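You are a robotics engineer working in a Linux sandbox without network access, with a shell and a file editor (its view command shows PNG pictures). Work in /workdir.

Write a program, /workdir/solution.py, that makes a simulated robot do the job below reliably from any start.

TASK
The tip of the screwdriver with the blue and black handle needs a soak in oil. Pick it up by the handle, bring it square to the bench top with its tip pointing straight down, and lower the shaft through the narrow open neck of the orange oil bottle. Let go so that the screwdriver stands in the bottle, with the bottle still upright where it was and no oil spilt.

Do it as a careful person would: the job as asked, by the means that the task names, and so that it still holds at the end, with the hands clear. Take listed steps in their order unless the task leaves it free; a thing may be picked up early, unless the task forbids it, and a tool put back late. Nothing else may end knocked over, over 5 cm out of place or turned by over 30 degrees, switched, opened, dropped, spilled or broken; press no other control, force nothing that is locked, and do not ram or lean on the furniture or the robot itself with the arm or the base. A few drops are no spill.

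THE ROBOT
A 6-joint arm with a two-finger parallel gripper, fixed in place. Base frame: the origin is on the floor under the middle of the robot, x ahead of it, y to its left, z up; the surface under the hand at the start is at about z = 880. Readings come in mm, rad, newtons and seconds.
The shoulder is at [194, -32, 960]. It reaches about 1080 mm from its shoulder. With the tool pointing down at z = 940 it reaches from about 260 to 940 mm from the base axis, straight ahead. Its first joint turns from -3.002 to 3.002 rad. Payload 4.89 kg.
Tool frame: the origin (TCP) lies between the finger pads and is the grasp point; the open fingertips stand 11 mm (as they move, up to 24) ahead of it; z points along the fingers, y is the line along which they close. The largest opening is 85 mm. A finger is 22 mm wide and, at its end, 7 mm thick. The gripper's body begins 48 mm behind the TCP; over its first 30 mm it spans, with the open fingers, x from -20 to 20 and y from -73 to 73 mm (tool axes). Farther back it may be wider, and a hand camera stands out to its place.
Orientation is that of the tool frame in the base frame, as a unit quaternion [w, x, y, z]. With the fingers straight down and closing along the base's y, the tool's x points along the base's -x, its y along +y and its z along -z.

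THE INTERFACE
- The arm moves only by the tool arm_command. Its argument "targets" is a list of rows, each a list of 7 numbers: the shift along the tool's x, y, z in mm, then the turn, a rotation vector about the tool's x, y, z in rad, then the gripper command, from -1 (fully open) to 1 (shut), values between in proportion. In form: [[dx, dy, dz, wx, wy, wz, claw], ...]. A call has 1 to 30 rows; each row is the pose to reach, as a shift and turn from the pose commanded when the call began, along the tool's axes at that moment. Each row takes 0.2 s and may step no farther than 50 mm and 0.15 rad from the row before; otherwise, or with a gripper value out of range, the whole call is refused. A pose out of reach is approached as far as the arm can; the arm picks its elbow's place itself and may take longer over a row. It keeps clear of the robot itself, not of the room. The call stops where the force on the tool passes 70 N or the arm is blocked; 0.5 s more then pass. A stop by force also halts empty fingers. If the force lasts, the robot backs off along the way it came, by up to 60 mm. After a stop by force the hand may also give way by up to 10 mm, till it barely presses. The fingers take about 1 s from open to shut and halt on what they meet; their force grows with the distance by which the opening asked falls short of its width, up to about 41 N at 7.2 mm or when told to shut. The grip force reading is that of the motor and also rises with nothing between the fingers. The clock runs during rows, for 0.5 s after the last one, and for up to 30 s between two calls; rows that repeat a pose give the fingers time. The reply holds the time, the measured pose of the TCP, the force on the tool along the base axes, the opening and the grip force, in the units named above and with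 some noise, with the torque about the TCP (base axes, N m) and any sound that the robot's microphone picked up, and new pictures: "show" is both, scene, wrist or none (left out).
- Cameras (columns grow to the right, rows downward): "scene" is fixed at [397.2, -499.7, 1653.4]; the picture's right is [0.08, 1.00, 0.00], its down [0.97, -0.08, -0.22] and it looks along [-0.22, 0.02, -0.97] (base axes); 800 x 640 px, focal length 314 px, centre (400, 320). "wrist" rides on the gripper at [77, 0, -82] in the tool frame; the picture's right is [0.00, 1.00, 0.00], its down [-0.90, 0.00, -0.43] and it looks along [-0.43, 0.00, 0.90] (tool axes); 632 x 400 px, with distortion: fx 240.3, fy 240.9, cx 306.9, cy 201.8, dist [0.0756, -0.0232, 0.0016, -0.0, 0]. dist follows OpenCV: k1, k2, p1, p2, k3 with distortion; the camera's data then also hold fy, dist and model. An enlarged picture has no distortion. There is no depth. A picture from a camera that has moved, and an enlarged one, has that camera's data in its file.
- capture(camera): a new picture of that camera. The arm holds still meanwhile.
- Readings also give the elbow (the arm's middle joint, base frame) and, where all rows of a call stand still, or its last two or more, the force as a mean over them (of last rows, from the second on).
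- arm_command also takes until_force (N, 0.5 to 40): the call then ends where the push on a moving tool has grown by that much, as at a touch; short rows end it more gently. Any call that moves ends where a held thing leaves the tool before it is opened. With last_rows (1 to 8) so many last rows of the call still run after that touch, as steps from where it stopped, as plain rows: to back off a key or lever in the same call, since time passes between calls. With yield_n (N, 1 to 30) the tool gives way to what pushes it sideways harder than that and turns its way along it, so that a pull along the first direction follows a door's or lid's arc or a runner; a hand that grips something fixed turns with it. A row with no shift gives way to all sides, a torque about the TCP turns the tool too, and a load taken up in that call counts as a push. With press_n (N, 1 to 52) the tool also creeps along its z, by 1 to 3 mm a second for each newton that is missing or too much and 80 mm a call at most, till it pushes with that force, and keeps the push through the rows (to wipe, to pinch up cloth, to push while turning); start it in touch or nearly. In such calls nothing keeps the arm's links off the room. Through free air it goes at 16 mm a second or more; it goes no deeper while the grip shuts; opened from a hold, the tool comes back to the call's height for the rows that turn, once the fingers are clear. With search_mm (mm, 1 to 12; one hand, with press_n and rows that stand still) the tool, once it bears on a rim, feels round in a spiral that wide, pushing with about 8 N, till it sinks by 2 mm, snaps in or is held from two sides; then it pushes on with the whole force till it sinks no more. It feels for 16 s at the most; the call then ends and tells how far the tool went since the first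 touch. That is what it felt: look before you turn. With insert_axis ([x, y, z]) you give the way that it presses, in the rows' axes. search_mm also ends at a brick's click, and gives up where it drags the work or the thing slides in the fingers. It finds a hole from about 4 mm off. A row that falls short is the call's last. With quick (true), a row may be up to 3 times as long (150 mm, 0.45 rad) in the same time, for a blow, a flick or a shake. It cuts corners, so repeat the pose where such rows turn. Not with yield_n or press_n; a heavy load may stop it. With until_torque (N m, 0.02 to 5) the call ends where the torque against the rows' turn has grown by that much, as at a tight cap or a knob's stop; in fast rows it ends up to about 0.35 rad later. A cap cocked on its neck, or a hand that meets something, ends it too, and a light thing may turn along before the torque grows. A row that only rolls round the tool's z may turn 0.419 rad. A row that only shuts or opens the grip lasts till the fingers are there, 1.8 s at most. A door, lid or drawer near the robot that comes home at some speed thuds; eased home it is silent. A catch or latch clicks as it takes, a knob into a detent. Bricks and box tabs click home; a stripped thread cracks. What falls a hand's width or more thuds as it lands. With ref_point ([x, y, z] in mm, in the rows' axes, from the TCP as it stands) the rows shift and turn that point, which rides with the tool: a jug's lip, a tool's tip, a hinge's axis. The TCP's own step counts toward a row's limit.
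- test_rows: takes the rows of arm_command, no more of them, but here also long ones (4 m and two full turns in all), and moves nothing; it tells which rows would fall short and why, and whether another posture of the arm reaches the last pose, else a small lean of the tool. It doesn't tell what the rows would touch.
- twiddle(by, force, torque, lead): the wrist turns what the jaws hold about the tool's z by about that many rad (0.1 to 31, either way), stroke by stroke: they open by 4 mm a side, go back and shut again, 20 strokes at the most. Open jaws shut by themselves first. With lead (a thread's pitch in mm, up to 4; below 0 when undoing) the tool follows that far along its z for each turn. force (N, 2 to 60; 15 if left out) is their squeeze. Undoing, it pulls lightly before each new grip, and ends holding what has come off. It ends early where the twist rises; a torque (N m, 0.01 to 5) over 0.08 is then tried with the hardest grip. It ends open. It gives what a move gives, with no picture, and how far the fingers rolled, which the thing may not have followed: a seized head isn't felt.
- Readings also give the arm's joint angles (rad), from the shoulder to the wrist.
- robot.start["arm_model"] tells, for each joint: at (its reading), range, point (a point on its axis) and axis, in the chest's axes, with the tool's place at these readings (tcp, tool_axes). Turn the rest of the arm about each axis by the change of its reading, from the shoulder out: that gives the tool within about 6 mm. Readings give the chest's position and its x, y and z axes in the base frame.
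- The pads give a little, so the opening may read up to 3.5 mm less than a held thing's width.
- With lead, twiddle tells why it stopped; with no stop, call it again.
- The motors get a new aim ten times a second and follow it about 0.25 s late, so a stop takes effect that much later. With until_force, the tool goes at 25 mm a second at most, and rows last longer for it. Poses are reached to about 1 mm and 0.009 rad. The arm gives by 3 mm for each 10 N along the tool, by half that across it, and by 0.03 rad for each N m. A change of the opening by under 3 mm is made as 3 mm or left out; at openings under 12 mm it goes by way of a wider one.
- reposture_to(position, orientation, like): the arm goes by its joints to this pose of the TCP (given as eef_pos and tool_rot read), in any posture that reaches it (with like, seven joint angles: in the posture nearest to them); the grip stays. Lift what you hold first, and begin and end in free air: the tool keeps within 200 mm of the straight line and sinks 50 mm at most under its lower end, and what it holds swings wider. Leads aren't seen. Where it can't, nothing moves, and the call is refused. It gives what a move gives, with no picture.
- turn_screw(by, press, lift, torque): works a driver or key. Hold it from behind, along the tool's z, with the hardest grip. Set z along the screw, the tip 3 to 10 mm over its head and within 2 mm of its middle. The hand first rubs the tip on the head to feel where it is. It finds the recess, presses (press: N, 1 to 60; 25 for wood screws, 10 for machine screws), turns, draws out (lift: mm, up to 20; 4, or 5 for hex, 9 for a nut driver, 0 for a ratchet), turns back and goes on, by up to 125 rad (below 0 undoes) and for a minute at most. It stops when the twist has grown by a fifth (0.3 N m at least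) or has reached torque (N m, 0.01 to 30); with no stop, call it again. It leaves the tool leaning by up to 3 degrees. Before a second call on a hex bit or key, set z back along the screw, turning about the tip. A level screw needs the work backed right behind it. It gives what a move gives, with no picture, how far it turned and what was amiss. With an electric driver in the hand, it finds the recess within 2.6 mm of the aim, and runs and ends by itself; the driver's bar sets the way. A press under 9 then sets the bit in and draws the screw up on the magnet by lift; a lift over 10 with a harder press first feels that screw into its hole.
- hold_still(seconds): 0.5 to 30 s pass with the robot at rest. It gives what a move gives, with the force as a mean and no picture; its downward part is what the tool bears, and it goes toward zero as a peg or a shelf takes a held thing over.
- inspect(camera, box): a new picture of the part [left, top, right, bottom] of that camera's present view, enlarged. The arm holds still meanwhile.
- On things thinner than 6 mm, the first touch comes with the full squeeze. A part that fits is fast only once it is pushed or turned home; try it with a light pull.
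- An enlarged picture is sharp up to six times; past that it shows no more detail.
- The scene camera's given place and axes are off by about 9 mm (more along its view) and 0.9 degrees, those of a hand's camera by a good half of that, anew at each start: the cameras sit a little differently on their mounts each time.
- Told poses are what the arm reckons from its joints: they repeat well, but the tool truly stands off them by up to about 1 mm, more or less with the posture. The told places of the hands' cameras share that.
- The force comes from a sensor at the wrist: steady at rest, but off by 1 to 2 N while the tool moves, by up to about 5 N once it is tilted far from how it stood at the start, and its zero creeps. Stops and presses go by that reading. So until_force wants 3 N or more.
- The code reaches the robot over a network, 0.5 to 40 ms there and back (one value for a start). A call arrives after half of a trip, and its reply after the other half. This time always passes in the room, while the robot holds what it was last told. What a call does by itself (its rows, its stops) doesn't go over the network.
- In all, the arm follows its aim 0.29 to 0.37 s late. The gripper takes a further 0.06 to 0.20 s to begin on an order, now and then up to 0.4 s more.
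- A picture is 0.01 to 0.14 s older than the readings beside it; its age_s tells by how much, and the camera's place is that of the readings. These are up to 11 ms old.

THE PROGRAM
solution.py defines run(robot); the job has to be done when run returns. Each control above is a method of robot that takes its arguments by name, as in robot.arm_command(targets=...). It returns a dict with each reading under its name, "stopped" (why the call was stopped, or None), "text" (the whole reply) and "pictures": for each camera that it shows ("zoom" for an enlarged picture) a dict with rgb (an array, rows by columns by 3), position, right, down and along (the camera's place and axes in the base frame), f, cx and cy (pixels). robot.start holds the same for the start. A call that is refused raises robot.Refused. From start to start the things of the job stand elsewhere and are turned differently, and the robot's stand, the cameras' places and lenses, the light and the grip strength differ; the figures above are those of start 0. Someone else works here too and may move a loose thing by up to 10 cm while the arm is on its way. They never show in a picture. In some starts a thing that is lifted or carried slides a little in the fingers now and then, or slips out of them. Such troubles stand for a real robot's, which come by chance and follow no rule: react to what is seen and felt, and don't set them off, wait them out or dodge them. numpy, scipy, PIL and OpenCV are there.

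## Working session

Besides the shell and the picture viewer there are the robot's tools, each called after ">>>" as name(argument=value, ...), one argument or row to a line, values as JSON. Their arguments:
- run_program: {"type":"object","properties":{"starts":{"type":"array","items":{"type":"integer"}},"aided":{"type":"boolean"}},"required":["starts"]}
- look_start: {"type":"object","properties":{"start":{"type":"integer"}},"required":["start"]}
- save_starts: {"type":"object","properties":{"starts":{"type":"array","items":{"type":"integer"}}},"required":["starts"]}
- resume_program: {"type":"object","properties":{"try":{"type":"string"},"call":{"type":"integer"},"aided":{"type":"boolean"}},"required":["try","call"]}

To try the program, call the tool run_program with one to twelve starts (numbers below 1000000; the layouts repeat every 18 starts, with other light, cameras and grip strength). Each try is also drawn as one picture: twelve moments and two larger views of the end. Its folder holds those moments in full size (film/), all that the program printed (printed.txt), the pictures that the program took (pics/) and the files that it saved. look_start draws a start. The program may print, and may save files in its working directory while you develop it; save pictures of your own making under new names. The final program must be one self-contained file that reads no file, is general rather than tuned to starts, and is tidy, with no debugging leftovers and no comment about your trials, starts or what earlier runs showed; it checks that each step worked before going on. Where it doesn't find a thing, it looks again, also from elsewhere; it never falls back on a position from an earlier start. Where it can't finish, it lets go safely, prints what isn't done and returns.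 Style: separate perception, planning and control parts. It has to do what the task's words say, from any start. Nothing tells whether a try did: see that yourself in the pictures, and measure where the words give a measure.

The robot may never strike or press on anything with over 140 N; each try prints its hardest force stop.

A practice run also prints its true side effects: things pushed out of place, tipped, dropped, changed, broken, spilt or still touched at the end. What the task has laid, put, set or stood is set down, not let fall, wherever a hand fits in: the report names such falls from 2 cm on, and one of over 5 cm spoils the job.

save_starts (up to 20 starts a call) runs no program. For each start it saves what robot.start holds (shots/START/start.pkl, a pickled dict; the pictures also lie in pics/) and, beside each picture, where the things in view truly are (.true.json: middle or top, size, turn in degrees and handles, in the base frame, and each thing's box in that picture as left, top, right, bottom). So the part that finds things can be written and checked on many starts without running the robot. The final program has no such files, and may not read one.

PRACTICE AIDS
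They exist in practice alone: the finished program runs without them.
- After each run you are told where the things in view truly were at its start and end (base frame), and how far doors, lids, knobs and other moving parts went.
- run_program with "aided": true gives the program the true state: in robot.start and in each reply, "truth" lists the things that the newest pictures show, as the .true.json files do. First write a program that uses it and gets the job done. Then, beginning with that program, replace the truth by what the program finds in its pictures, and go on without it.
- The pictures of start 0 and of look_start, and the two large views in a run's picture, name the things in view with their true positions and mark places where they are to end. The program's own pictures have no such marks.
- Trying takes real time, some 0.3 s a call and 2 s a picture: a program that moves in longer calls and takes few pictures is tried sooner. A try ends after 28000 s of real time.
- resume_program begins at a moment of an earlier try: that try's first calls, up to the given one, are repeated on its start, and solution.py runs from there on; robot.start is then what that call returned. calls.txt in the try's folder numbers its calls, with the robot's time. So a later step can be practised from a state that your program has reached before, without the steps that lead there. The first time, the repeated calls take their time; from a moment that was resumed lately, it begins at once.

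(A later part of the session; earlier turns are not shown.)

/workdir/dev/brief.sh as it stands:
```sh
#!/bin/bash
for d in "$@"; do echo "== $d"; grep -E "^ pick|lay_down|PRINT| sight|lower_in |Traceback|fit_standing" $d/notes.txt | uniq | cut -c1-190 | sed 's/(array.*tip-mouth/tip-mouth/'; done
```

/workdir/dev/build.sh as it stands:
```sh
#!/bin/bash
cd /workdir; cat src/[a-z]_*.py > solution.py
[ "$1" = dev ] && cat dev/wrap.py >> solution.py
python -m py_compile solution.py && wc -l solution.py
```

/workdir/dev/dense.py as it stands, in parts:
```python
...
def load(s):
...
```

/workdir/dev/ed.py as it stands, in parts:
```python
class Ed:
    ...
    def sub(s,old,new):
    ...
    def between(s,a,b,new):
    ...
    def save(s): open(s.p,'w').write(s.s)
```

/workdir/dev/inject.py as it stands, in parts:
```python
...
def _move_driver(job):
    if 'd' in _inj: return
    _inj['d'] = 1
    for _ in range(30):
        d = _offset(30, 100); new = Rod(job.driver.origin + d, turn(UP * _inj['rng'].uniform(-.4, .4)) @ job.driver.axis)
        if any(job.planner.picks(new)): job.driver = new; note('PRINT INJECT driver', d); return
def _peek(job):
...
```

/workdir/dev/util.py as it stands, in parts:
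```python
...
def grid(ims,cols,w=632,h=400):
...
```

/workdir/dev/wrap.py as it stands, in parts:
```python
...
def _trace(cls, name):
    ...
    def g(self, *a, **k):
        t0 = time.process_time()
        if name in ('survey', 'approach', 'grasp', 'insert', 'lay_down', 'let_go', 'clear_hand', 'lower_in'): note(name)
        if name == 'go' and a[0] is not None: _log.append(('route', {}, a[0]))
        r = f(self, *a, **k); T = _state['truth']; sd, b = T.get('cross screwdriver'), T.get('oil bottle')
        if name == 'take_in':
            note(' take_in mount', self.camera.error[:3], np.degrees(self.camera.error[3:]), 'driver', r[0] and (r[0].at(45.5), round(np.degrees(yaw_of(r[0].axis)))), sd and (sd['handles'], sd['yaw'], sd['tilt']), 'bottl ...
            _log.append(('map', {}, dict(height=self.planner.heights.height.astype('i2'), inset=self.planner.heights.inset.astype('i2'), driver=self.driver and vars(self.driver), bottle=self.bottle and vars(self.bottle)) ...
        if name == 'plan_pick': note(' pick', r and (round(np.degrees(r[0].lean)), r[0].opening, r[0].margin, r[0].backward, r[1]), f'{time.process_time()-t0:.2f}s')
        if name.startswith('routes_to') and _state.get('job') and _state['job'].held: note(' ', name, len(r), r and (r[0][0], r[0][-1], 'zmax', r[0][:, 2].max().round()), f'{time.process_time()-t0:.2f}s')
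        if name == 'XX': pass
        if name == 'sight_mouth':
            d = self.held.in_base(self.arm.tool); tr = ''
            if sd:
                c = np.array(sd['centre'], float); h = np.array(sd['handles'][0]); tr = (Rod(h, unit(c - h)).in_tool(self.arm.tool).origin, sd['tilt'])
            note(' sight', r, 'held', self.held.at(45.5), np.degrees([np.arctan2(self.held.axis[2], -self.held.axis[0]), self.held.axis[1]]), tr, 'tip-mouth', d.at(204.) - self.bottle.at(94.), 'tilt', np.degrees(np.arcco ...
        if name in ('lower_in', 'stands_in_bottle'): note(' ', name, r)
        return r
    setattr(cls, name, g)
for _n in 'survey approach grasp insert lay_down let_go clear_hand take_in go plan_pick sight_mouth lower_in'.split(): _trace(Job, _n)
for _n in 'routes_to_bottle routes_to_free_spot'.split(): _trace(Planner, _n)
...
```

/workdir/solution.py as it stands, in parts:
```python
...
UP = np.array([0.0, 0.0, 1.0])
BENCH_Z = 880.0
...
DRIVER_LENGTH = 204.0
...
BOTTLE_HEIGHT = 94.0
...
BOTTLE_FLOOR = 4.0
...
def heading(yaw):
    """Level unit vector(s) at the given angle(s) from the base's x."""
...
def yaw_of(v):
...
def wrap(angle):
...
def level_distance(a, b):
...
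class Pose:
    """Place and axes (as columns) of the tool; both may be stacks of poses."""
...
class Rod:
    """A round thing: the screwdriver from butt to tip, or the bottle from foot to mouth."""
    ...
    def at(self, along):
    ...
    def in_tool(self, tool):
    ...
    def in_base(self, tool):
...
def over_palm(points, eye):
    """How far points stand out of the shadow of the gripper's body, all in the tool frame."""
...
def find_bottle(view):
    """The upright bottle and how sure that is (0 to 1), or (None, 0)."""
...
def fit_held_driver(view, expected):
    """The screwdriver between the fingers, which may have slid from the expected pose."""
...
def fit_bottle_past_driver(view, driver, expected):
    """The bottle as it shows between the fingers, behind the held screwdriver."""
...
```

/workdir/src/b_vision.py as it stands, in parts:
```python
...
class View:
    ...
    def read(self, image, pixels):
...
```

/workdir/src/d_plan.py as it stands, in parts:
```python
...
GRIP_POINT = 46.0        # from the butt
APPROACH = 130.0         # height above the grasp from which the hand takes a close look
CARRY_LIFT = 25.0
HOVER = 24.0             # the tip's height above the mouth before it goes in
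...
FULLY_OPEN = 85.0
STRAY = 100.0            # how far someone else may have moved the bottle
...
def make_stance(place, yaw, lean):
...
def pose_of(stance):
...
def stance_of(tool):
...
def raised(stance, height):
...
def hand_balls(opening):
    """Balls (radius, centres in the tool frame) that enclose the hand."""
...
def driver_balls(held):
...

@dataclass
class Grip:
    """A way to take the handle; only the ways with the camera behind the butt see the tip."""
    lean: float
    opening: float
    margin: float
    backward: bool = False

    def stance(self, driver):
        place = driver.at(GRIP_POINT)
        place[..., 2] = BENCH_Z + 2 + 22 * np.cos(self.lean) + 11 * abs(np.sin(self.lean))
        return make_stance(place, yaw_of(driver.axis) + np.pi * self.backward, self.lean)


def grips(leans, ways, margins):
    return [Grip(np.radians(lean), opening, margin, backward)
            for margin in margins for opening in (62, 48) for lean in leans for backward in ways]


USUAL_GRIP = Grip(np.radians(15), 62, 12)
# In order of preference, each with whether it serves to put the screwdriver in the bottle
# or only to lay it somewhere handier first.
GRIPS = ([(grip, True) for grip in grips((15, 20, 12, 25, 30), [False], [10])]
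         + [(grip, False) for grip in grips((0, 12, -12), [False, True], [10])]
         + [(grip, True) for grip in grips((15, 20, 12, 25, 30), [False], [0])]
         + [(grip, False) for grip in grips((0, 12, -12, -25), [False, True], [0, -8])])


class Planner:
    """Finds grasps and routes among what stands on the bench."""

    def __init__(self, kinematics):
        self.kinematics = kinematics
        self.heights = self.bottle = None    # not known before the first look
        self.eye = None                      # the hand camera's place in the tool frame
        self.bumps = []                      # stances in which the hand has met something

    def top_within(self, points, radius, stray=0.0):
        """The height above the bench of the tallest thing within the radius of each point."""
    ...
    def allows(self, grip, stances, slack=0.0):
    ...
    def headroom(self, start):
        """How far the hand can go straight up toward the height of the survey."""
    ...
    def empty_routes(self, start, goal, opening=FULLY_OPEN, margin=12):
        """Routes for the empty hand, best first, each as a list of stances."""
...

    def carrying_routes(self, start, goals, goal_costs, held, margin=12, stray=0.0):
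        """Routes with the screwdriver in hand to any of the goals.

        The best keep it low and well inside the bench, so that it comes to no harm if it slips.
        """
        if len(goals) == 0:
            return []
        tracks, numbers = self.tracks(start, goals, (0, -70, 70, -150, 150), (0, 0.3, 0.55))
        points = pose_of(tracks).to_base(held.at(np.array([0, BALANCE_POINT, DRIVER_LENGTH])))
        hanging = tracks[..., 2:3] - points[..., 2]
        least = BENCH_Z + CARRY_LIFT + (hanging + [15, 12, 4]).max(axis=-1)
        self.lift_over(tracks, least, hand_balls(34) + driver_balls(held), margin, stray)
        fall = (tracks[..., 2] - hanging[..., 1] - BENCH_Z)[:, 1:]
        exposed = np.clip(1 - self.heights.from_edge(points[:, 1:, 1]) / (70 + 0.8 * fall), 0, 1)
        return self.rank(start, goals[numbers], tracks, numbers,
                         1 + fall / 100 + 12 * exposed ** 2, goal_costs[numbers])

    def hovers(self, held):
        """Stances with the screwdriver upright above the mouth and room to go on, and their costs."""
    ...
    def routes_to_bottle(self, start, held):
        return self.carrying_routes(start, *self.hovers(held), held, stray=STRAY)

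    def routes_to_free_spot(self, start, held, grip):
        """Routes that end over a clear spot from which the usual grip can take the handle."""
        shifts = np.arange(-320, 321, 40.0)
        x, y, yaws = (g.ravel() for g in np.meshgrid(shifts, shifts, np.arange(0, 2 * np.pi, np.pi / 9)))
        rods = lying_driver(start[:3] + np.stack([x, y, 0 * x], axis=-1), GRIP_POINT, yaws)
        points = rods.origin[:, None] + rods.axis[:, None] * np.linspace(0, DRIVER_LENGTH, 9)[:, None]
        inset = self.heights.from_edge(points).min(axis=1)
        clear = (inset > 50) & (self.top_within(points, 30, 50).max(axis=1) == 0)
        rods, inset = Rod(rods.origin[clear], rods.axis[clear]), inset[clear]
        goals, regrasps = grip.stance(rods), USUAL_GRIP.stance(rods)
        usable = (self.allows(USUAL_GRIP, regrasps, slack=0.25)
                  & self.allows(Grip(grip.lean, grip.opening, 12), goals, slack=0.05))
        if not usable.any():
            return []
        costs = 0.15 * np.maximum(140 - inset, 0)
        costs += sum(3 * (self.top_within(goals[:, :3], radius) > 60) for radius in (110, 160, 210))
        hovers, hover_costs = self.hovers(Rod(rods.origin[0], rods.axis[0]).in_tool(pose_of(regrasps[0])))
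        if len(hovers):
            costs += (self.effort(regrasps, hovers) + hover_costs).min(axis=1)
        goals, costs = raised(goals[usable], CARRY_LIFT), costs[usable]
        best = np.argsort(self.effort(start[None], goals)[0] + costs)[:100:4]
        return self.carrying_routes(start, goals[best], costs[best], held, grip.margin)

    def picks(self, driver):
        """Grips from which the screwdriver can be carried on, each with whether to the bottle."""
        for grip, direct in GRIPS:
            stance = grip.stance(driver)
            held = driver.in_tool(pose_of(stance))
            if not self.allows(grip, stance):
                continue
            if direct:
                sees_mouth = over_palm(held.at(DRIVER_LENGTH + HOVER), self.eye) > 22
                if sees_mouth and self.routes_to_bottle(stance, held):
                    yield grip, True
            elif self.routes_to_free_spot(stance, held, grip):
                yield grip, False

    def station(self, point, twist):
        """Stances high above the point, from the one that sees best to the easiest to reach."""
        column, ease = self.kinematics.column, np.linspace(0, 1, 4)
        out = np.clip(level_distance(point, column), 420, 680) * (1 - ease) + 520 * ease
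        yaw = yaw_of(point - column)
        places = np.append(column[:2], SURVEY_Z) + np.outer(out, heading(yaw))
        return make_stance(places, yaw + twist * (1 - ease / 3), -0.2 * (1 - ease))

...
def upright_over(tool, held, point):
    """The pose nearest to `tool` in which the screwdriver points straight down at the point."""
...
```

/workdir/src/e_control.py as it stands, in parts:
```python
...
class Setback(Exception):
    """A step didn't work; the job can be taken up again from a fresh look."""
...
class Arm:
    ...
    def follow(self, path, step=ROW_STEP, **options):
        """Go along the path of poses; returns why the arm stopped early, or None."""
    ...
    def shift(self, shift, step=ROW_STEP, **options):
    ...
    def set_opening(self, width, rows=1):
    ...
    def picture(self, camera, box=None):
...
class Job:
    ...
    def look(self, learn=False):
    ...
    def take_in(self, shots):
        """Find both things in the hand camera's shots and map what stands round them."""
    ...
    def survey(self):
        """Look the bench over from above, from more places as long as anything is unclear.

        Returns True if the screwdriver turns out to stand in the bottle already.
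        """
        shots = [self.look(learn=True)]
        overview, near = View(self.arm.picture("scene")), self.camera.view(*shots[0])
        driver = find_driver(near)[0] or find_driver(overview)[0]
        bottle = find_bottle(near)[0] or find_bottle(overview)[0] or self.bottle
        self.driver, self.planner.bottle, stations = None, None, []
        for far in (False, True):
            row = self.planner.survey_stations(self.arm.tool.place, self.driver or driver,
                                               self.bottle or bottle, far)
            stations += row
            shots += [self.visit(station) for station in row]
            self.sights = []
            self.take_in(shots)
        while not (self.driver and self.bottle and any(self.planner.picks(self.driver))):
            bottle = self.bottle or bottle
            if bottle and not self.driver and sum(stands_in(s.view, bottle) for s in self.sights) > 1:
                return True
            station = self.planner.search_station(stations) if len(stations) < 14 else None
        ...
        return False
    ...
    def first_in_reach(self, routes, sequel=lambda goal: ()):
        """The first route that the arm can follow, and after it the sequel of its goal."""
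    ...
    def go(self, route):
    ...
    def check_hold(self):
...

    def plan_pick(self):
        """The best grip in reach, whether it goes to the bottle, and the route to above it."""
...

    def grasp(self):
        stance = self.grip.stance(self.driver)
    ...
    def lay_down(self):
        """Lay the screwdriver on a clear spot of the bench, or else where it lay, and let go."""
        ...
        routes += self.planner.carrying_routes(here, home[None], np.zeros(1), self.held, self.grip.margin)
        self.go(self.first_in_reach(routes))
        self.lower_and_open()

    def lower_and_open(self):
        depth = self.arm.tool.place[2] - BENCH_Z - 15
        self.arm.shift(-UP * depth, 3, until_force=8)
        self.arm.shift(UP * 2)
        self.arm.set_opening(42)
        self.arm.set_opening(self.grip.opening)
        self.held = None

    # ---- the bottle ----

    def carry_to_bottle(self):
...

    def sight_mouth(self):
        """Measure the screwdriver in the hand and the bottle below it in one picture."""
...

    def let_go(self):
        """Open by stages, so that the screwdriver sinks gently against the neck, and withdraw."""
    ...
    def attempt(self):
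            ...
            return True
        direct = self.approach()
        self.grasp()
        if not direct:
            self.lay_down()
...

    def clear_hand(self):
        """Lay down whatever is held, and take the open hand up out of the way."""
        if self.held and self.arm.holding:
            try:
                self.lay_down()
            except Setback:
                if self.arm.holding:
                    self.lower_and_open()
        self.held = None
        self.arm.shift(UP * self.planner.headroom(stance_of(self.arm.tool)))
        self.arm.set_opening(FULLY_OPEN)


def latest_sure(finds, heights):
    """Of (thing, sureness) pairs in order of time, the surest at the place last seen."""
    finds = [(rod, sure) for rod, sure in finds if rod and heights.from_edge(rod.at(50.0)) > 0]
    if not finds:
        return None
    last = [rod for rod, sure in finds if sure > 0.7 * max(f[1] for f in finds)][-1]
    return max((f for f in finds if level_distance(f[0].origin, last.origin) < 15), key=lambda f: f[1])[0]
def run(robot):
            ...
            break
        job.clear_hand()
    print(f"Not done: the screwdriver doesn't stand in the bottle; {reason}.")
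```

View /workdir/m0.jpg

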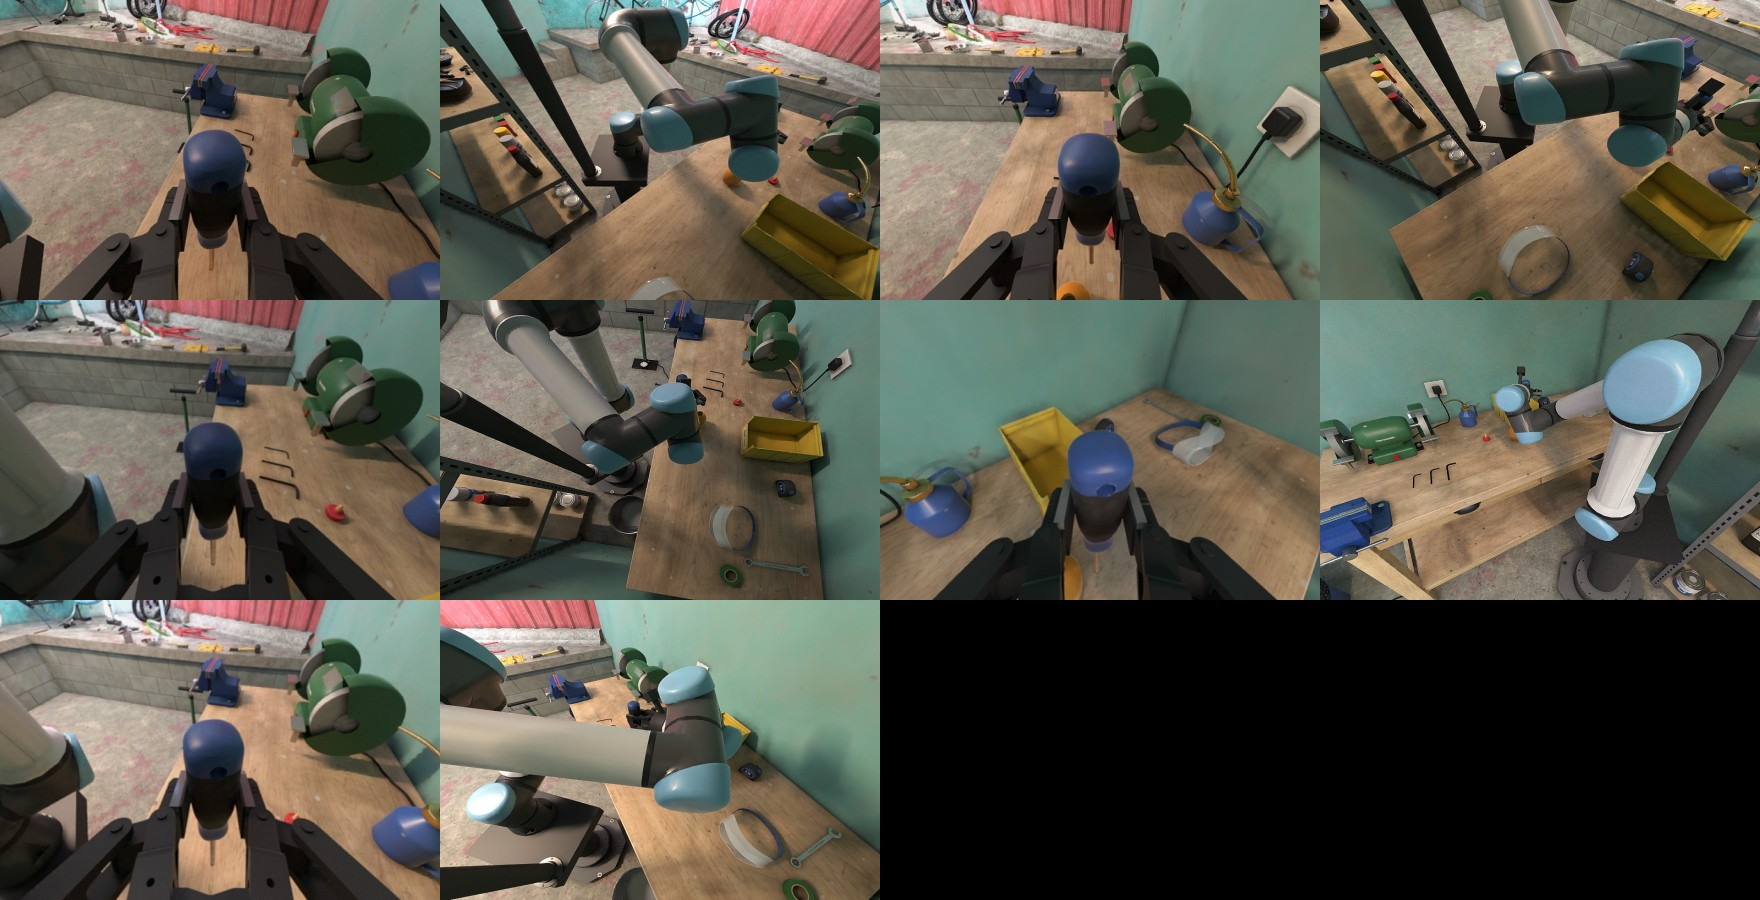

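```bash
cd /workdir && dev/brief.sh runs/021_start{49,51,52}; sed -n '/INJECT bottle/,/PRINT Starting/p' runs/021_start52/notes.txt | cut -c1-220
```

```text
== runs/021_start49
PRINT INJECT driver [-56.9  67.3   0. ]
 pick (15, 62, 10, False, True) 0.05s
PRINT Starting over: the screwdriver is no longer where it lay.
 pick (15, 62, 10, False, True) 0.04s
 pick (15, 62, 10, False, True) 0.06s
PRINT INJECT bottle [-31.9 -19.7   0. ]
 sight False held [ 6.  -1.1 11.3] [18.7  0. ] tip-mouth [-32.6 -21.5  25.5] tilt 0.3 bottle [ 414.3 -192.   880. ] [412.0, -196.0, 927.0] 0.17s
 sight True held [ 6.1 -1.2 11.2] [18.5 -0.1] tip-mouth [ 2.6  3.3 24.5] tilt 0.2 bottle [ 411.9 -194.9  880. ] [412.0, -196.0, 927.0] 0.09s
  lower_in True
PRINT PEEK 0.72 [ 0.9  0.6 -0.5] 0.28
     fit_standing_driver 0.92
PRINT The screwdriver stands in the bottle.
== runs/021_start51
PRINT INJECT driver [-30.7 -14.    0. ]
 pick (0, 62, 10, False, False) 0.10s
 pick (0, 62, 10, False, False) 0.33s
 pick (15, 62, 10, False, True) 0.05s
 pick (0, 62, 10, False, False) 0.27s
 pick (0, 62, 10, False, False) 0.25s
lay_down
PRINT Starting over: the screwdriver slipped out of the fingers.
 pick (0, 62, 10, False, False) 0.23s
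 pick (0, 62, 10, False, False) 0.22s
lay_down
 pick (20, 62, 10, False, True) 0.05s
 pick (20, 62, 10, False, True) 0.07s
PRINT INJECT bottle [-34.3 -48.1   0. ]
 sight False held [6.  0.  8.8] [24.  -0.5] tip-mouth [-29.6 -59.   26.3] tilt 0.4 bottle [ 441.8 -266.8  880. ] [443.0, -273.0, 927.0] 0.24s
 sight True held [ 6.  -0.3  9.4] [23.7 -0.8] tip-mouth [-0.6  7.  23. ] tilt 0.9 bottle [ 442.9 -274.7  880. ] [443.0, -273.0, 927.0] 0.09s
 sight True held [ 5.5 -0.5  9.8] [23.9 -0.6] tip-mouth [-0.9  0.3 24. ] tilt 0.4 bottle [ 442.9 -274.3  880. ] [443.0, -273.0, 927.0] 0.09s
  lower_in True
PRINT PEEK 0.82 [-0.4  0.2 -0.7] 0.08
     fit_standing_driver 0.9
PRINT The screwdriver stands in the bottle.
== runs/021_start52
PRINT INJECT driver [ 8.2 42.7  0. ]
 pick (0, 62, 10, False, False) 0.11s
 pick (20, 62, 10, False, True) 0.06s
PRINT INJECT bottle [ 35.8 -14.1   0. ]
 sight False held [ 7.   0.8 10.8] [23.2 -1.1] tip-mouth [16.2 -8.9 25.8] tilt 1.1 bottle [ 503.2 -371.8  880. ] [481.0, -365.0, 927.0] 0.26s
PRINT Starting over: no route is in reach.
lay_down
 pick (0, 62, 10, False, False) 0.09s
 pick (0, 62, 10, False, False) 0.13s
lay_down
 pick (20, 62, 10, False, True) 0.05s
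 pick (20, 62, 10, False, True) 0.06s
 sight True held [ 6.   0.6 10.2] [23.3 -2.1] tip-mouth [-6.3 -3.6 26.9] tilt 2.3 bottle [ 481.7 -364.4  880. ] [481.0, -365.0, 927.0] 0.09s
 sight True held [ 6.2  0.6 10.6] [23.5 -2.4] tip-mouth [ 1.   1.5 23.9] tilt 0.3 bottle [ 481.4 -364.5  880. ] [481.0, -365.0, 927.0] 0.08s
  lower_in True
PRINT PEEK 0.78 [ 0.7  0.  -0.4] 0.25
     fit_standing_driver 0.9
PRINT The screwdriver stands in the bottle.
PRINT INJECT bottle [ 35.8 -14.1   0. ]
  routes_to_bottle 12 (array([  35.6, -573. ,  930. ,   -1.4,    0.3]), array([ 506.2, -377.3, 1156.3,    2.9,   -1.2]), 'zmax', np.float64(1156.0)) 0.03s
   #50 t=46.0 rows=21 [507.1, -379.7, 1156.1] open 33.2 F [-2.2, -2.5, -3.7]  
insert
     fit_held_driver 0.8
     fit_bottle_past_driver 0.13
 sight False held [ 7.   0.8 10.8] [23.2 -1.1] (array([ 3.5,  0.3, 10.9]), 87) tip-mouth [16.2 -8.9 25.8] tilt 1.1 bottle [ 503.2 -371.8  880. ] [481.0, -365.0, 927.0] 0.26s
  routes_to_bottle 0 [] 0.03s
PRINT Starting over: no route is in reach.
```

```bash
cd /workdir && cat dev/ed.py && cat > /tmp/e1.py <<'E'
import sys; sys.path.insert(0,'dev')
from ed import Ed
p=Ed('d_plan.py')
p.between('''@dataclass
class Grip:''','''class Planner:''','''@dataclass
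class Grip:
    """A way to take the handle.

    A direct grip serves to put the screwdriver in the bottle, for which the camera has to be
    behind the butt; any other only serves to lay it somewhere handier first.
    """
    lean: float
    opening: float
    margin: float
    direct: bool = False
    backward: bool = False

    def stance(self, driver):
        place = driver.at(GRIP_POINT)
        place[..., 2] = BENCH_Z + 2 + 22 * np.cos(self.lean) + 11 * abs(np.sin(self.lean))
        return make_stance(place, yaw_of(driver.axis) + np.pi * self.backward, self.lean)


def grips(leans, margins, direct):
    ways = [False] if direct else [False, True]
    return [Grip(np.radians(lean), opening, margin, direct, backward)
            for margin in margins for opening in (62, 48) for lean in leans for backward in ways]


# In order of preference
GRIPS = (grips((15, 20, 12, 25, 30), [10], True) + grips((0, 12, -12), [10], False)
         + grips((15, 20, 12, 25, 30), [0], True) + grips((0, 12, -12, -25), [0, -8], False))


''')
p.sub('def carrying_routes(self, start, goals, goal_costs, held, margin=12, stray=0.0):','def carrying_routes(self, start, goals, goal_costs, held, margin=12):')
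p.sub('''        The best keep it low and well inside the bench, so that it comes to no harm if it slips.
''','''        All pass over wherever the bottle may have been moved. Elsewhere the best keep low and
        well inside the bench, so that the screwdriver comes to no harm if it slips.
''')
p.sub('hand_balls(34) + driver_balls(held), margin, stray)','hand_balls(34) + driver_balls(held), margin, STRAY)')
p.sub('''        return self.carrying_routes(start, *self.hovers(held), held, stray=STRAY)
''','''        return self.carrying_routes(start, *self.hovers(held), held)

    def routes_to_lookout(self, start, held):
        """Routes to where the camera sees past the hand all round the bottle's last place."""
        yaws = np.arange(0, 2 * np.pi, np.pi / 12)
        lookouts = make_stance(self.bottle.at(320.0) + 190 * heading(yaws), yaws, -0.5)
        return [route[:-1] for route in self.carrying_routes(start, lookouts, 0 * yaws, held)]
''')
p.sub('self.top_within(points, 30, 50)','self.top_within(points, 30, STRAY)')
p.sub('grip.stance(rods), USUAL_GRIP.stance(rods)','grip.stance(rods), GRIPS[0].stance(rods)')
p.sub('self.allows(USUAL_GRIP, regrasps','self.allows(GRIPS[0], regrasps')
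p.between('    def picks(self, driver):','    def station(','''    def serves(self, grip, driver):
        """Whether there is room for the grip, and a way to carry the screwdriver on with it."""
        stance = grip.stance(driver)
        held = driver.in_tool(pose_of(stance))
        if not self.allows(grip, stance):
            return False
        if not grip.direct:
            return bool(self.routes_to_free_spot(stance, held, grip))
        sees_mouth = over_palm(held.at(DRIVER_LENGTH + HOVER), self.eye) > 22
        return sees_mouth and bool(self.routes_to_bottle(stance, held))

''')
p.save()
c=Ed('e_control.py')
c.sub('''        while not (self.driver and self.bottle and any(self.planner.picks(self.driver))):
''','''        while not (self.driver and self.bottle and any(self.planner.serves(g, self.driver) for g in GRIPS)):
''')
c.between('    def plan_pick(self):','    def grasp(self):','''    def plan_pick(self, choices):
        """The first of the grips that serves and is in reach, and the route to above it."""
        here = stance_of(self.arm.tool)
        for grip in choices:
            if self.planner.serves(grip, self.driver):
                above = raised(grip.stance(self.driver), APPROACH)
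                routes = self.planner.empty_routes(here, above, grip.opening, grip.margin)
                route = self.first_in_reach(routes, lambda goal: [raised(goal, -APPROACH - 12)])
                if route is not None:
                    return grip, route
        raise Setback("the handle is out of reach")

    def approach(self):
        """Bring the open hand over the handle until a close look agrees with the plan."""
        for looks in range(6):
            self.grip, route = self.plan_pick([self.grip] * (looks > 1) + GRIPS)
            change = route[-1] - stance_of(self.arm.tool)
            if looks and np.linalg.norm(change[:2]) < 15 and np.abs(wrap(change[3:])).max() < 0.15:
                return
            self.arm.set_opening(self.grip.opening)
            self.go(route)
            bottle = self.bottle
            driver_seen, bottle_seen = self.take_in([self.look(learn=True)])
            if not driver_seen:
                raise Setback("the screwdriver is no longer where it lay")
            if bottle_seen and level_distance(bottle_seen.origin, bottle.origin) < 15:
                self.planner.bottle = bottle     # the views from above tell it better
        raise Setback("the screwdriver doesn't stay in place")

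''')
c.between('        self.go(self.first_in_reach(routes))\n        self.lower_and_open()','    # ---- the bottle ----','''        self.go(self.first_in_reach(routes))
        if not self.arm.shift(-UP * (CARRY_LIFT + 15), 3, until_force=8):
            raise Setback("the screwdriver didn't come down on the bench")
        self.arm.shift(UP * 2)
        self.arm.set_opening(42)
        self.arm.set_opening(self.grip.opening)
        self.held = None

''')
c.between('    def sight_mouth(self):','    def let_go(self):','''    def find_moved_bottle(self):
        self.go(self.first_in_reach(self.planner.routes_to_lookout(stance_of(self.arm.tool), self.held)))
        bottle = find_bottle(self.view())[0]
        if bottle is None or level_distance(bottle.origin, self.bottle.origin) > 1.5 * STRAY:
            raise Setback("the bottle is no longer where it stood")
        self.planner.bottle = bottle

    def sight_mouth(self):
        """Measure the screwdriver in the hand and the bottle below it in one picture.

        Returns False if the bottle isn't there.
        """
        tool = self.arm.tool
        expected = self.held.in_base(tool)
        view = self.view(np.array([expected.at(-25.0), expected.at(DRIVER_LENGTH), self.bottle.at(60.0)]))
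        driver, support = fit_held_driver(view, expected)
        if support < 0.45:
            raise Setback("the screwdriver isn't clearly seen in the hand")
        self.held = driver.in_tool(tool)
        bottle, support = fit_bottle_past_driver(view, driver, self.bottle)
        if support < 0.5:
            return False
        self.planner.bottle = Rod(np.append(bottle.origin[:2], BENCH_Z), UP)
        return True

    def insert(self):
        """Square the screwdriver up over the mouth and lower it until its tip stands."""
        for _ in range(8):
            planned_tip, planned_foot = self.held.at(DRIVER_LENGTH), self.bottle.origin
            sighted = self.sight_mouth()
            if not sighted:
                self.find_moved_bottle()
            if not sighted or max(np.linalg.norm(self.held.at(DRIVER_LENGTH) - planned_tip),
                                  level_distance(self.bottle.origin, planned_foot)) > 25:
                self.carry_to_bottle()
                continue
            tool, mouth = self.arm.tool, self.bottle.at(BOTTLE_HEIGHT)
            driver, hover = self.held.in_base(tool), upright_over(tool, self.held, mouth + UP * HOVER)
            if level_distance(driver.at(DRIVER_LENGTH), mouth) < 6 and -driver.axis[2] > np.cos(0.04):
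                if self.lower_in(hover):
                    return
            self.arm.follow(hover, 15)
            self.check_hold()
        raise Setback("the tip doesn't find the way into the bottle")

    def lower_in(self, hover):
        """Go straight down from the hover; False unless the tip then stands in the bottle."""
        travel = HOVER + BOTTLE_HEIGHT - BOTTLE_FLOOR
        depths = np.array([HOVER - 10, travel - 9, travel + 8])
        path = Pose(hover.place - np.outer(depths, UP), np.repeat(hover.axes[None], 3, axis=0))
        touched = self.arm.follow(path, np.array([5, 5, 2]), until_force=3.5)
        if not self.arm.holding:
            return True                  # it has dropped; a look will tell whether into the bottle
        view, expected = self.view(), self.held.in_base(self.arm.tool)
        driver, support = fit_held_driver(view, expected)        # it may have slid in the fingers
        if support < 0.45:
            driver = expected
        bottle, support = fit_bottle_past_driver(view, driver, self.bottle)
        height = min(rod.at(DRIVER_LENGTH)[2] for rod in (driver, expected)) - BENCH_Z - BOTTLE_FLOOR
        inside = support > 0.4 and level_distance(driver.at(DRIVER_LENGTH), bottle.origin) < 25
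        return bool(touched) and height < 8 and inside

''')
c.sub('''        direct = self.approach()
        self.grasp()
        if not direct:''','''        self.approach()
        self.grasp()
        if not self.grip.direct:''')
c.between('    def clear_hand(self):','def latest_sure(','''    def clear_hand(self):
        """Lay down whatever is held, and take the open hand up; False if it can't be laid down."""
        for _ in range(4):
            if not (self.held and self.arm.holding):
                self.held = None
                self.rise()
                self.arm.set_opening(FULLY_OPEN)
                return True
            try:
                self.lay_down()
            except (Setback, self.arm.robot.Refused):
                self.rise(60)
        return False

    def rise(self, most=np.inf):
        self.arm.shift(UP * min(most, self.planner.headroom(stance_of(self.arm.tool))))


''')
c.sub('''        job.clear_hand()
''','''        if not job.clear_hand():
            reason = "there is no safe place to lay it down"
            break
''')
c.save()
E
python /tmp/e1.py && sed -i "s/note(' pick', r and (round(np.degrees(r\[0\].lean)), r\[0\].opening, r\[0\].margin, r\[0\].backward, r\[1\])/note(' pick', r and (round(np.degrees(r[0].lean)), r[0].opening, r[0].margin, r[0].backward, r[0].direct)/; s/sight_mouth lower_in'.split/sight_mouth lower_in find_moved_bottle'.split/; s/if name == 'XX': pass/if name == 'find_moved_bottle': note('PRINT refound', self.bottle.origin, b and b['centre'])/" dev/wrap.py && sed -i 's/if any(job.planner.picks(new))/if any(job.planner.serves(g, new) for g in GRIPS)/; s/; _before(.let_go., _peek)//' dev/inject.py && grep -n "picks" dev/*.py | head; bash dev/build.sh dev; cat dev/inject.py >> solution.py; python -m py_compile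 solution.py
```

```text
class Ed:
    def __init__(s,p): s.p='/workdir/src/'+p; s.s=open(s.p).read()
    def sub(s,old,new):
        assert s.s.count(old)==1,(s.p,old[:70],s.s.count(old)); s.s=s.s.replace(old,new); return s
    def between(s,a,b,new):
        i=s.s.index(a); j=s.s.index(b,i); s.s=s.s[:i]+new+s.s[j:]; return s
    def save(s): open(s.p,'w').write(s.s)
dev/remap.py:32:        g=next(P.picks(d),None) if d and b else None; route=None
1531 solution.py
```

>>> run_program(
  starts=[50,52,53,54,55,57,58,59,60,61],
  aided=true,
)

```text
start 50: the program ran to its end; ended at 108 s after 102 calls; force stops 0; side effects: none; picture: runs/022_start50/film.png
truly, at the start (base frame, mm): cross screwdriver middle [165.0, -483.0, 895.0], turned -22.0 degrees; oil bottle middle [315.0, -289.0, 927.0], turned 19.0 degrees
truly, at the end (base frame, mm): cross screwdriver middle [306.0, -292.0, 986.0], turned -33.0 degrees; oil bottle middle [315.0, -288.0, 927.0], turned 19.0 degrees; spares bin middle [556.0, -556.0, 942.0], turned -135.0 degrees; safety goggles middle [189.0, -726.0, 917.0], turned -135.0 degrees; nozzle cap middle [615.0, -304.0, 899.0], turned -45.0 degrees; 6 mm hex key middle [501.0, -117.0, 883.0], turned 125.0 degrees; tape measure middle [443.0, -726.0, 913.0], turned -125.0 degrees
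108 The screwdriver stands in the bottle.

start 52: the program ran to its end; ended at 108 s after 95 calls; force stops 0; side effects: none; picture: runs/022_start52/film.png
truly, at the start (base frame, mm): cross screwdriver middle [43.0, -629.0, 895.0], turned -81.0 degrees; oil bottle middle [481.0, -365.0, 927.0], turned 22.0 degrees; safety goggles middle [260.0, -726.0, 917.0], turned -135.0 degrees; insulating tape middle [142.0, -848.0, 889.0], turned -45.0 degrees
truly, at the end (base frame, mm): cross screwdriver middle [473.0, -361.0, 986.0], turned -81.0 degrees; oil bottle middle [481.0, -365.0, 927.0], turned 22.0 degrees; spares bin middle [627.0, -556.0, 942.0], turned -135.0 degrees; nozzle cap middle [686.0, -304.0, 899.0], turned -45.0 degrees; 6 mm hex key middle [592.0, -183.0, 883.0], turned 125.0 degrees; safety goggles middle [260.0, -726.0, 917.0], turned -135.0 degrees; tape measure middle [514.0, -726.0, 913.0], turned -125.0 degrees; 5 mm hex key middle [639.0, -144.0, 883.0], turned 125.0 degrees
107 The screwdriver stands in the bottle.

start 53: the program ran to its end; ended at 59 s after 56 calls; force stops 0; side effects: none; picture: runs/022_start53/film.png
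truly, at the start (base frame, mm): cross screwdriver middle [223.0, -448.0, 895.0], turned -95.0 degrees; oil bottle middle [491.0, -262.0, 927.0], turned 108.0 degrees; nozzle cap middle [651.0, -269.0, 899.0], turned -45.0 degrees; 6 mm hex key middle [702.0, -2.0, 883.0], turned 125.0 degrees
truly, at the end (base frame, mm): cross screwdriver middle [482.0, -263.0, 986.0], turned -55.0 degrees; oil bottle middle [491.0, -262.0, 927.0], turned 108.0 degrees; nozzle cap middle [651.0, -269.0, 899.0], turned -45.0 degrees; spares bin middle [592.0, -521.0, 942.0], turned -135.0 degrees; oil can middle [804.0, -365.0, 973.0], turned -105.0 degrees; safety goggles middle [224.0, -691.0, 917.0], turned -135.0 degrees
59 The screwdriver stands in the bottle.

start 54: the program ran to its end; ended at 182 s after 158 calls; force stops 0; side effects: none; picture: runs/022_start54/film.png
truly, at the start (base frame, mm): cross screwdriver middle [328.0, -517.0, 895.0], turned 119.0 degrees; oil bottle middle [507.0, -299.0, 927.0], turned 129.0 degrees; spares bin middle [592.0, -521.0, 942.0], turned -135.0 degrees; nozzle cap middle [651.0, -268.0, 899.0], turned -45.0 degrees
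truly, at the end (base frame, mm): cross screwdriver middle [505.0, -290.0, 986.0], turned -7.0 degrees; oil bottle middle [507.0, -299.0, 927.0], turned 129.0 degrees; spares bin middle [592.0, -521.0, 942.0], turned -135.0 degrees; nozzle cap middle [651.0, -268.0, 899.0], turned -45.0 degrees; 6 mm hex key middle [600.0, -145.0, 883.0], turned 125.0 degrees; tape measure middle [479.0, -690.0, 913.0], turned -125.0 degrees; 5 mm hex key middle [647.0, -105.0, 883.0], turned 125.0 degrees; oil can middle [804.0, -365.0, 973.0], turned -105.0 degrees; safety goggles middle [224.0, -691.0, 917.0], turned -135.0 degrees; 4 mm hex key middle [695.0, -67.0, 882.0], turned 125.0 degrees
42 Starting over: the screwdriver slipped out of the fingers.
83 Starting over: the screwdriver slipped out of the fingers.
182 The screwdriver stands in the bottle.

start 55: the program ran to its end; ended at 108 s after 95 calls; force stops 0; side effects: none; picture: runs/022_start55/film.png
truly, at the start (base frame, mm): cross screwdriver middle [61.0, -574.0, 895.0], turned 137.0 degrees; oil bottle middle [427.0, -253.0, 927.0], turned 151.0 degrees
truly, at the end (base frame, mm): cross screwdriver middle [418.0, -255.0, 986.0], turned -55.0 degrees; oil bottle middle [427.0, -253.0, 927.0], turned 151.0 degrees; spares bin middle [592.0, -521.0, 942.0], turned -135.0 degrees; nozzle cap middle [651.0, -268.0, 899.0], turned -45.0 degrees; 6 mm hex key middle [606.0, -150.0, 883.0], turned 125.0 degrees; tape measure middle [479.0, -690.0, 913.0], turned -125.0 degrees; safety goggles middle [224.0, -691.0, 917.0], turned -135.0 degrees; 5 mm hex key middle [653.0, -111.0, 883.0], turned 125.0 degrees; oil can middle [804.0, -365.0, 973.0], turned -105.0 degrees
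108 The screwdriver stands in the bottle.

start 57: the program ran to its end; ended at 86 s after 78 calls; force stops 0; side effects: none; picture: runs/022_start57/film.png
truly, at the start (base frame, mm): cross screwdriver middle [404.0, -162.0, 895.0], turned 100.0 degrees; oil bottle middle [519.0, -310.0, 927.0], turned 134.0 degrees
truly, at the end (base frame, mm): cross screwdriver middle [526.0, -302.0, 986.0], turned 172.0 degrees; oil bottle middle [519.0, -310.0, 927.0], turned 134.0 degrees; 6 mm hex key middle [682.0, -21.0, 883.0], turned 125.0 degrees; spares bin middle [592.0, -521.0, 942.0], turned -135.0 degrees; oil can middle [804.0, -365.0, 973.0], turned -105.0 degrees; 5 mm hex key middle [729.0, 18.0, 883.0], turned 125.0 degrees; left workbench drawer middle [728.0, -60.0, 741.0], slid to 0.0 (shut 0.0, open 385.0); 4 mm hex key middle [777.0, 56.0, 882.0], turned 125.0 degrees
truly, parts that move: left workbench drawer slides from 0 (shut) to 385 (open) mm: 0 at the start, 0 to 0 on the way, 0 at the end; right workbench drawer slides from 0 (shut) to 385 (open) mm: 0 at the start, 0 to 0 on the way, 0 at the end
23 Starting over: the screwdriver is no longer where it lay.
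86 The screwdriver stands in the bottle.

start 58: the program ran to its end; ended at 60 s after 56 calls; force stops 0; side effects: none; picture: runs/022_start58/film.png
truly, at the start (base frame, mm): cross screwdriver middle [447.0, -352.0, 895.0], turned -176.0 degrees; oil bottle middle [483.0, -97.0, 927.0], turned -62.0 degrees; 6 mm hex key middle [654.0, -50.0, 883.0], turned 125.0 degrees; vice jaw middle [743.0, 275.0, 950.0], slid to -0.0 (shut 0.0, open 80.0); 5 mm hex key middle [701.0, -11.0, 883.0], turned 125.0 degrees; 4 mm hex key middle [749.0, 28.0, 882.0], turned 125.0 degrees; vice screw bar middle [691.0, 328.0, 926.0], turned to -0.0 degrees (shut 0.0, open 200.0)
truly, at the end (base frame, mm): cross screwdriver middle [475.0, -99.0, 986.0], turned -43.0 degrees; oil bottle middle [483.0, -97.0, 927.0], turned -62.0 degrees; 6 mm hex key middle [654.0, -50.0, 883.0], turned 125.0 degrees; 5 mm hex key middle [701.0, -11.0, 883.0], turned 125.0 degrees; oil can middle [769.0, -400.0, 973.0], turned -105.0 degrees; 4 mm hex key middle [749.0, 28.0, 882.0], turned 125.0 degrees; spares bin middle [557.0, -556.0, 942.0], turned -135.0 degrees
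truly, parts that move: vice jaw slides from 0 (shut) to 80 (open) mm: -0 at the start, -0 to -0 on the way, -0 at the end; vice screw bar turns from 0 (shut) to 200 (open) degrees: -0 at the start, -0 to -0 on the way, -0 at the end; bench grinder wheels turns from 0 (shut) to 180 (open) degrees: 0 at the start, 0 to 0 on the way, 0 at the end; bench grinder switch turns from -7 (shut) to 7 (open) degrees: -7 at the start, -7 to -7 on the way, -7 at the end
60 The screwdriver stands in the bottle.

start 59: the program ran to its end; ended at 114 s after 100 calls; force stops 0; side effects: none; picture: runs/022_start59/film.png
truly, at the start (base frame, mm): cross screwdriver middle [101.0, -507.0, 895.0], turned 39.0 degrees; oil bottle middle [590.0, -329.0, 927.0], turned -98.0 degrees; safety goggles middle [224.0, -691.0, 917.0], turned -135.0 degrees; insulating tape middle [106.0, -813.0, 889.0], turned -45.0 degrees
truly, at the end (base frame, mm): cross screwdriver middle [597.0, -320.0, 985.0], turned -168.0 degrees; oil bottle middle [590.0, -329.0, 927.0], turned -98.0 degrees; nozzle cap middle [651.0, -269.0, 899.0], turned -45.0 degrees; 6 mm hex key middle [554.0, -150.0, 883.0], turned 125.0 degrees; 5 mm hex key middle [601.0, -111.0, 883.0], turned 125.0 degrees; 4 mm hex key middle [649.0, -73.0, 882.0], turned 125.0 degrees; oil can middle [804.0, -365.0, 973.0], turned -105.0 degrees; spares bin middle [592.0, -521.0, 942.0], turned -135.0 degrees; bench grinder plug middle [925.0, -402.0, 1080.0], turned -135.0 degrees; bench grinder cord middle [944.0, -323.0, 919.0]; bench grinder wheels middle [974.0, -83.0, 1005.0], turned to 0.0 degrees (shut 0.0, open 180.0)
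truly, parts that move: bench grinder wheels turns from 0 (shut) to 180 (open) degrees: 0 at the start, 0 to 0 on the way, 0 at the end; bench grinder switch turns from -7 (shut) to 7 (open) degrees: -7 at the start, -7 to -7 on the way, -7 at the end
114 The screwdriver stands in the bottle.

start 60: the program ran to its end; ended at 138 s after 122 calls; force stops 0; side effects: none; picture: runs/022_start60/film.png
truly, at the start (base frame, mm): cross screwdriver middle [398.0, -235.0, 895.0], turned -146.0 degrees; oil bottle middle [718.0, -118.0, 927.0], turned -36.0 degrees; nozzle cap middle [615.0, -233.0, 899.0], turned -45.0 degrees
truly, at the end (base frame, mm): cross screwdriver middle [712.0, -110.0, 986.0], turned -149.0 degrees; oil bottle middle [718.0, -118.0, 927.0], turned -36.0 degrees; nozzle cap middle [615.0, -233.0, 899.0], turned -45.0 degrees; 6 mm hex key middle [682.0, 49.0, 883.0], turned 125.0 degrees; 5 mm hex key middle [729.0, 88.0, 883.0], turned 125.0 degrees; oil can middle [769.0, -330.0, 973.0], turned -105.0 degrees; bench grinder wheels middle [938.0, -47.0, 1005.0], turned to 0.0 degrees (shut 0.0, open 180.0); bench grinder switch middle [885.0, 6.0, 908.0], turned to -7.0 degrees (shut -7.0, open 7.0); 4 mm hex key middle [777.0, 127.0, 882.0], turned 125.0 degrees; bench grinder plug middle [890.0, -366.0, 1080.0], turned -135.0 degrees; bench grinder cord middle [909.0, -287.0, 919.0]; spares bin middle [557.0, -486.0, 942.0], turned -135.0 degrees
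truly, parts that move: bench grinder wheels turns from 0 (shut) to 180 (open) degrees: 0 at the start, 0 to 0 on the way, 0 at the end; bench grinder switch turns from -7 (shut) to 7 (open) degrees: -7 at the start, -7 to -7 on the way, -7 at the end
37 Starting over: the screwdriver slipped out of the fingers.
78 Starting over: the screwdriver slipped out of the fingers.
138 The screwdriver stands in the bottle.

start 61: the program ran to its end; ended at 87 s after 78 calls; force stops 0; side effects: none; picture: runs/022_start61/film.png
truly, at the start (base frame, mm): cross screwdriver middle [371.0, -433.0, 895.0], turned -1.0 degrees; oil bottle middle [330.0, -245.0, 927.0], turned 121.0 degrees; spares bin middle [592.0, -521.0, 942.0], turned -135.0 degrees
truly, at the end (base frame, mm): cross screwdriver middle [337.0, -254.0, 986.0], turned 64.0 degrees; oil bottle middle [330.0, -245.0, 927.0], turned 121.0 degrees; 6 mm hex key middle [605.0, -99.0, 883.0], turned 125.0 degrees; spares bin middle [592.0, -521.0, 942.0], turned -135.0 degrees; 5 mm hex key middle [652.0, -60.0, 883.0], turned 125.0 degrees; oil can middle [804.0, -365.0, 973.0], turned -105.0 degrees; 4 mm hex key middle [700.0, -21.0, 882.0], turned 125.0 degrees
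26 Starting over: the screwdriver is no longer where it lay.
87 The screwdriver stands in the bottle.
```

```bash
cd /workdir && grep -E "INJECT bottle|refound|lower_in " runs/022_*/notes.txt | cut -c10-120; cat > dev/t16.py <<'E'
exec(open('dev/util.py').read())
ims=[]
for d in sorted(glob.glob('runs/022_*')):
    st,L=pickle.load(open(d+'/trace.pkl','rb'))
    for i,(n,kw,r) in enumerate(L):
        if n=='capture' and L[i-2][0]=='route' and abs(L[i-2][2][-1][4]+.5)<1e-6:
            ims+=[r['pictures']['wrist']['rgb'][...,::-1].copy()]; break
grid(ims,4,400,253)
E
python dev/t16.py; grep -h "fit_held_driver" runs/0{18,19,20,21,22}_*/notes.txt | awk '{print $2}' | sort -n | head -8 | xargs;  grep -h "fit_bottle_past" runs/0{18,19,20}_*/notes.txt | awk '{print $2}' | sort -n | head -12 | xargs; grep -h "fit_standing" runs/0{18,19,20,22}_*/notes.txt | awk '{print $2}' | sort -n | head -12 | xargs
```

```text
start50/notes.txt:PRINT INJECT bottle [ 96.6 -19.    0. ]
start50/notes.txt:PRINT refound [ 314.  -285.5  879. ] [315.0, -289.0, 927.0]
start50/notes.txt:  lower_in True
start52/notes.txt:PRINT INJECT bottle [ 35.8 -14.1   0. ]
start52/notes.txt:PRINT refound [ 483.6 -363.9  878.9] [481.0, -365.0, 927.0]
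start52/notes.txt:  lower_in True
start53/notes.txt:PRINT INJECT bottle [16.5 49.8  0. ]
start53/notes.txt:PRINT refound [ 491.7 -261.6  879. ] [491.0, -262.0, 927.0]
start53/notes.txt:  lower_in True
start54/notes.txt:PRINT INJECT bottle [-52.5  40.9   0. ]
start54/notes.txt:  lower_in True
start55/notes.txt:PRINT INJECT bottle [30.6 16.3  0. ]
start55/notes.txt:PRINT refound [ 426.2 -252.8  879.2] [427.0, -253.0, 927.0]
start55/notes.txt:  lower_in True
start57/notes.txt:PRINT INJECT bottle [-84.7 -12.2   0. ]
start57/notes.txt:PRINT refound [ 519.1 -314.7  879.3] [519.0, -310.0, 927.0]
start57/notes.txt:  lower_in True
start58/notes.txt:PRINT INJECT bottle [ 59.4 -13.7   0. ]
start58/notes.txt:PRINT refound [481.6 -98.7 879.2] [483.0, -97.0, 927.0]
start58/notes.txt:  lower_in True
start59/notes.txt:PRINT INJECT bottle [-39.9  28.    0. ]
start59/notes.txt:PRINT refound [ 590.9 -333.4  879.2] [590.0, -329.0, 927.0]
start59/notes.txt:  lower_in True
start60/notes.txt:PRINT INJECT bottle [ 7.1 87.4  0. ]
start60/notes.txt:  lower_in True
start61/notes.txt:PRINT INJECT bottle [ 35.7 -12.7   0. ]
start61/notes.txt:PRINT refound [ 329.2 -245.7  879.1] [330.0, -245.0, 927.0]
start61/notes.txt:  lower_in True
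0.74 0.75 0.75 0.76 0.76 0.76 0.76 0.76
0.69 0.69 0.69 0.69 0.71 0.72 0.72 0.72 0.72 0.73 0.73 0.73
0.78 0.83 0.85 0.86 0.87 0.87 0.88 0.88 0.89 0.89 0.89 0.89
```

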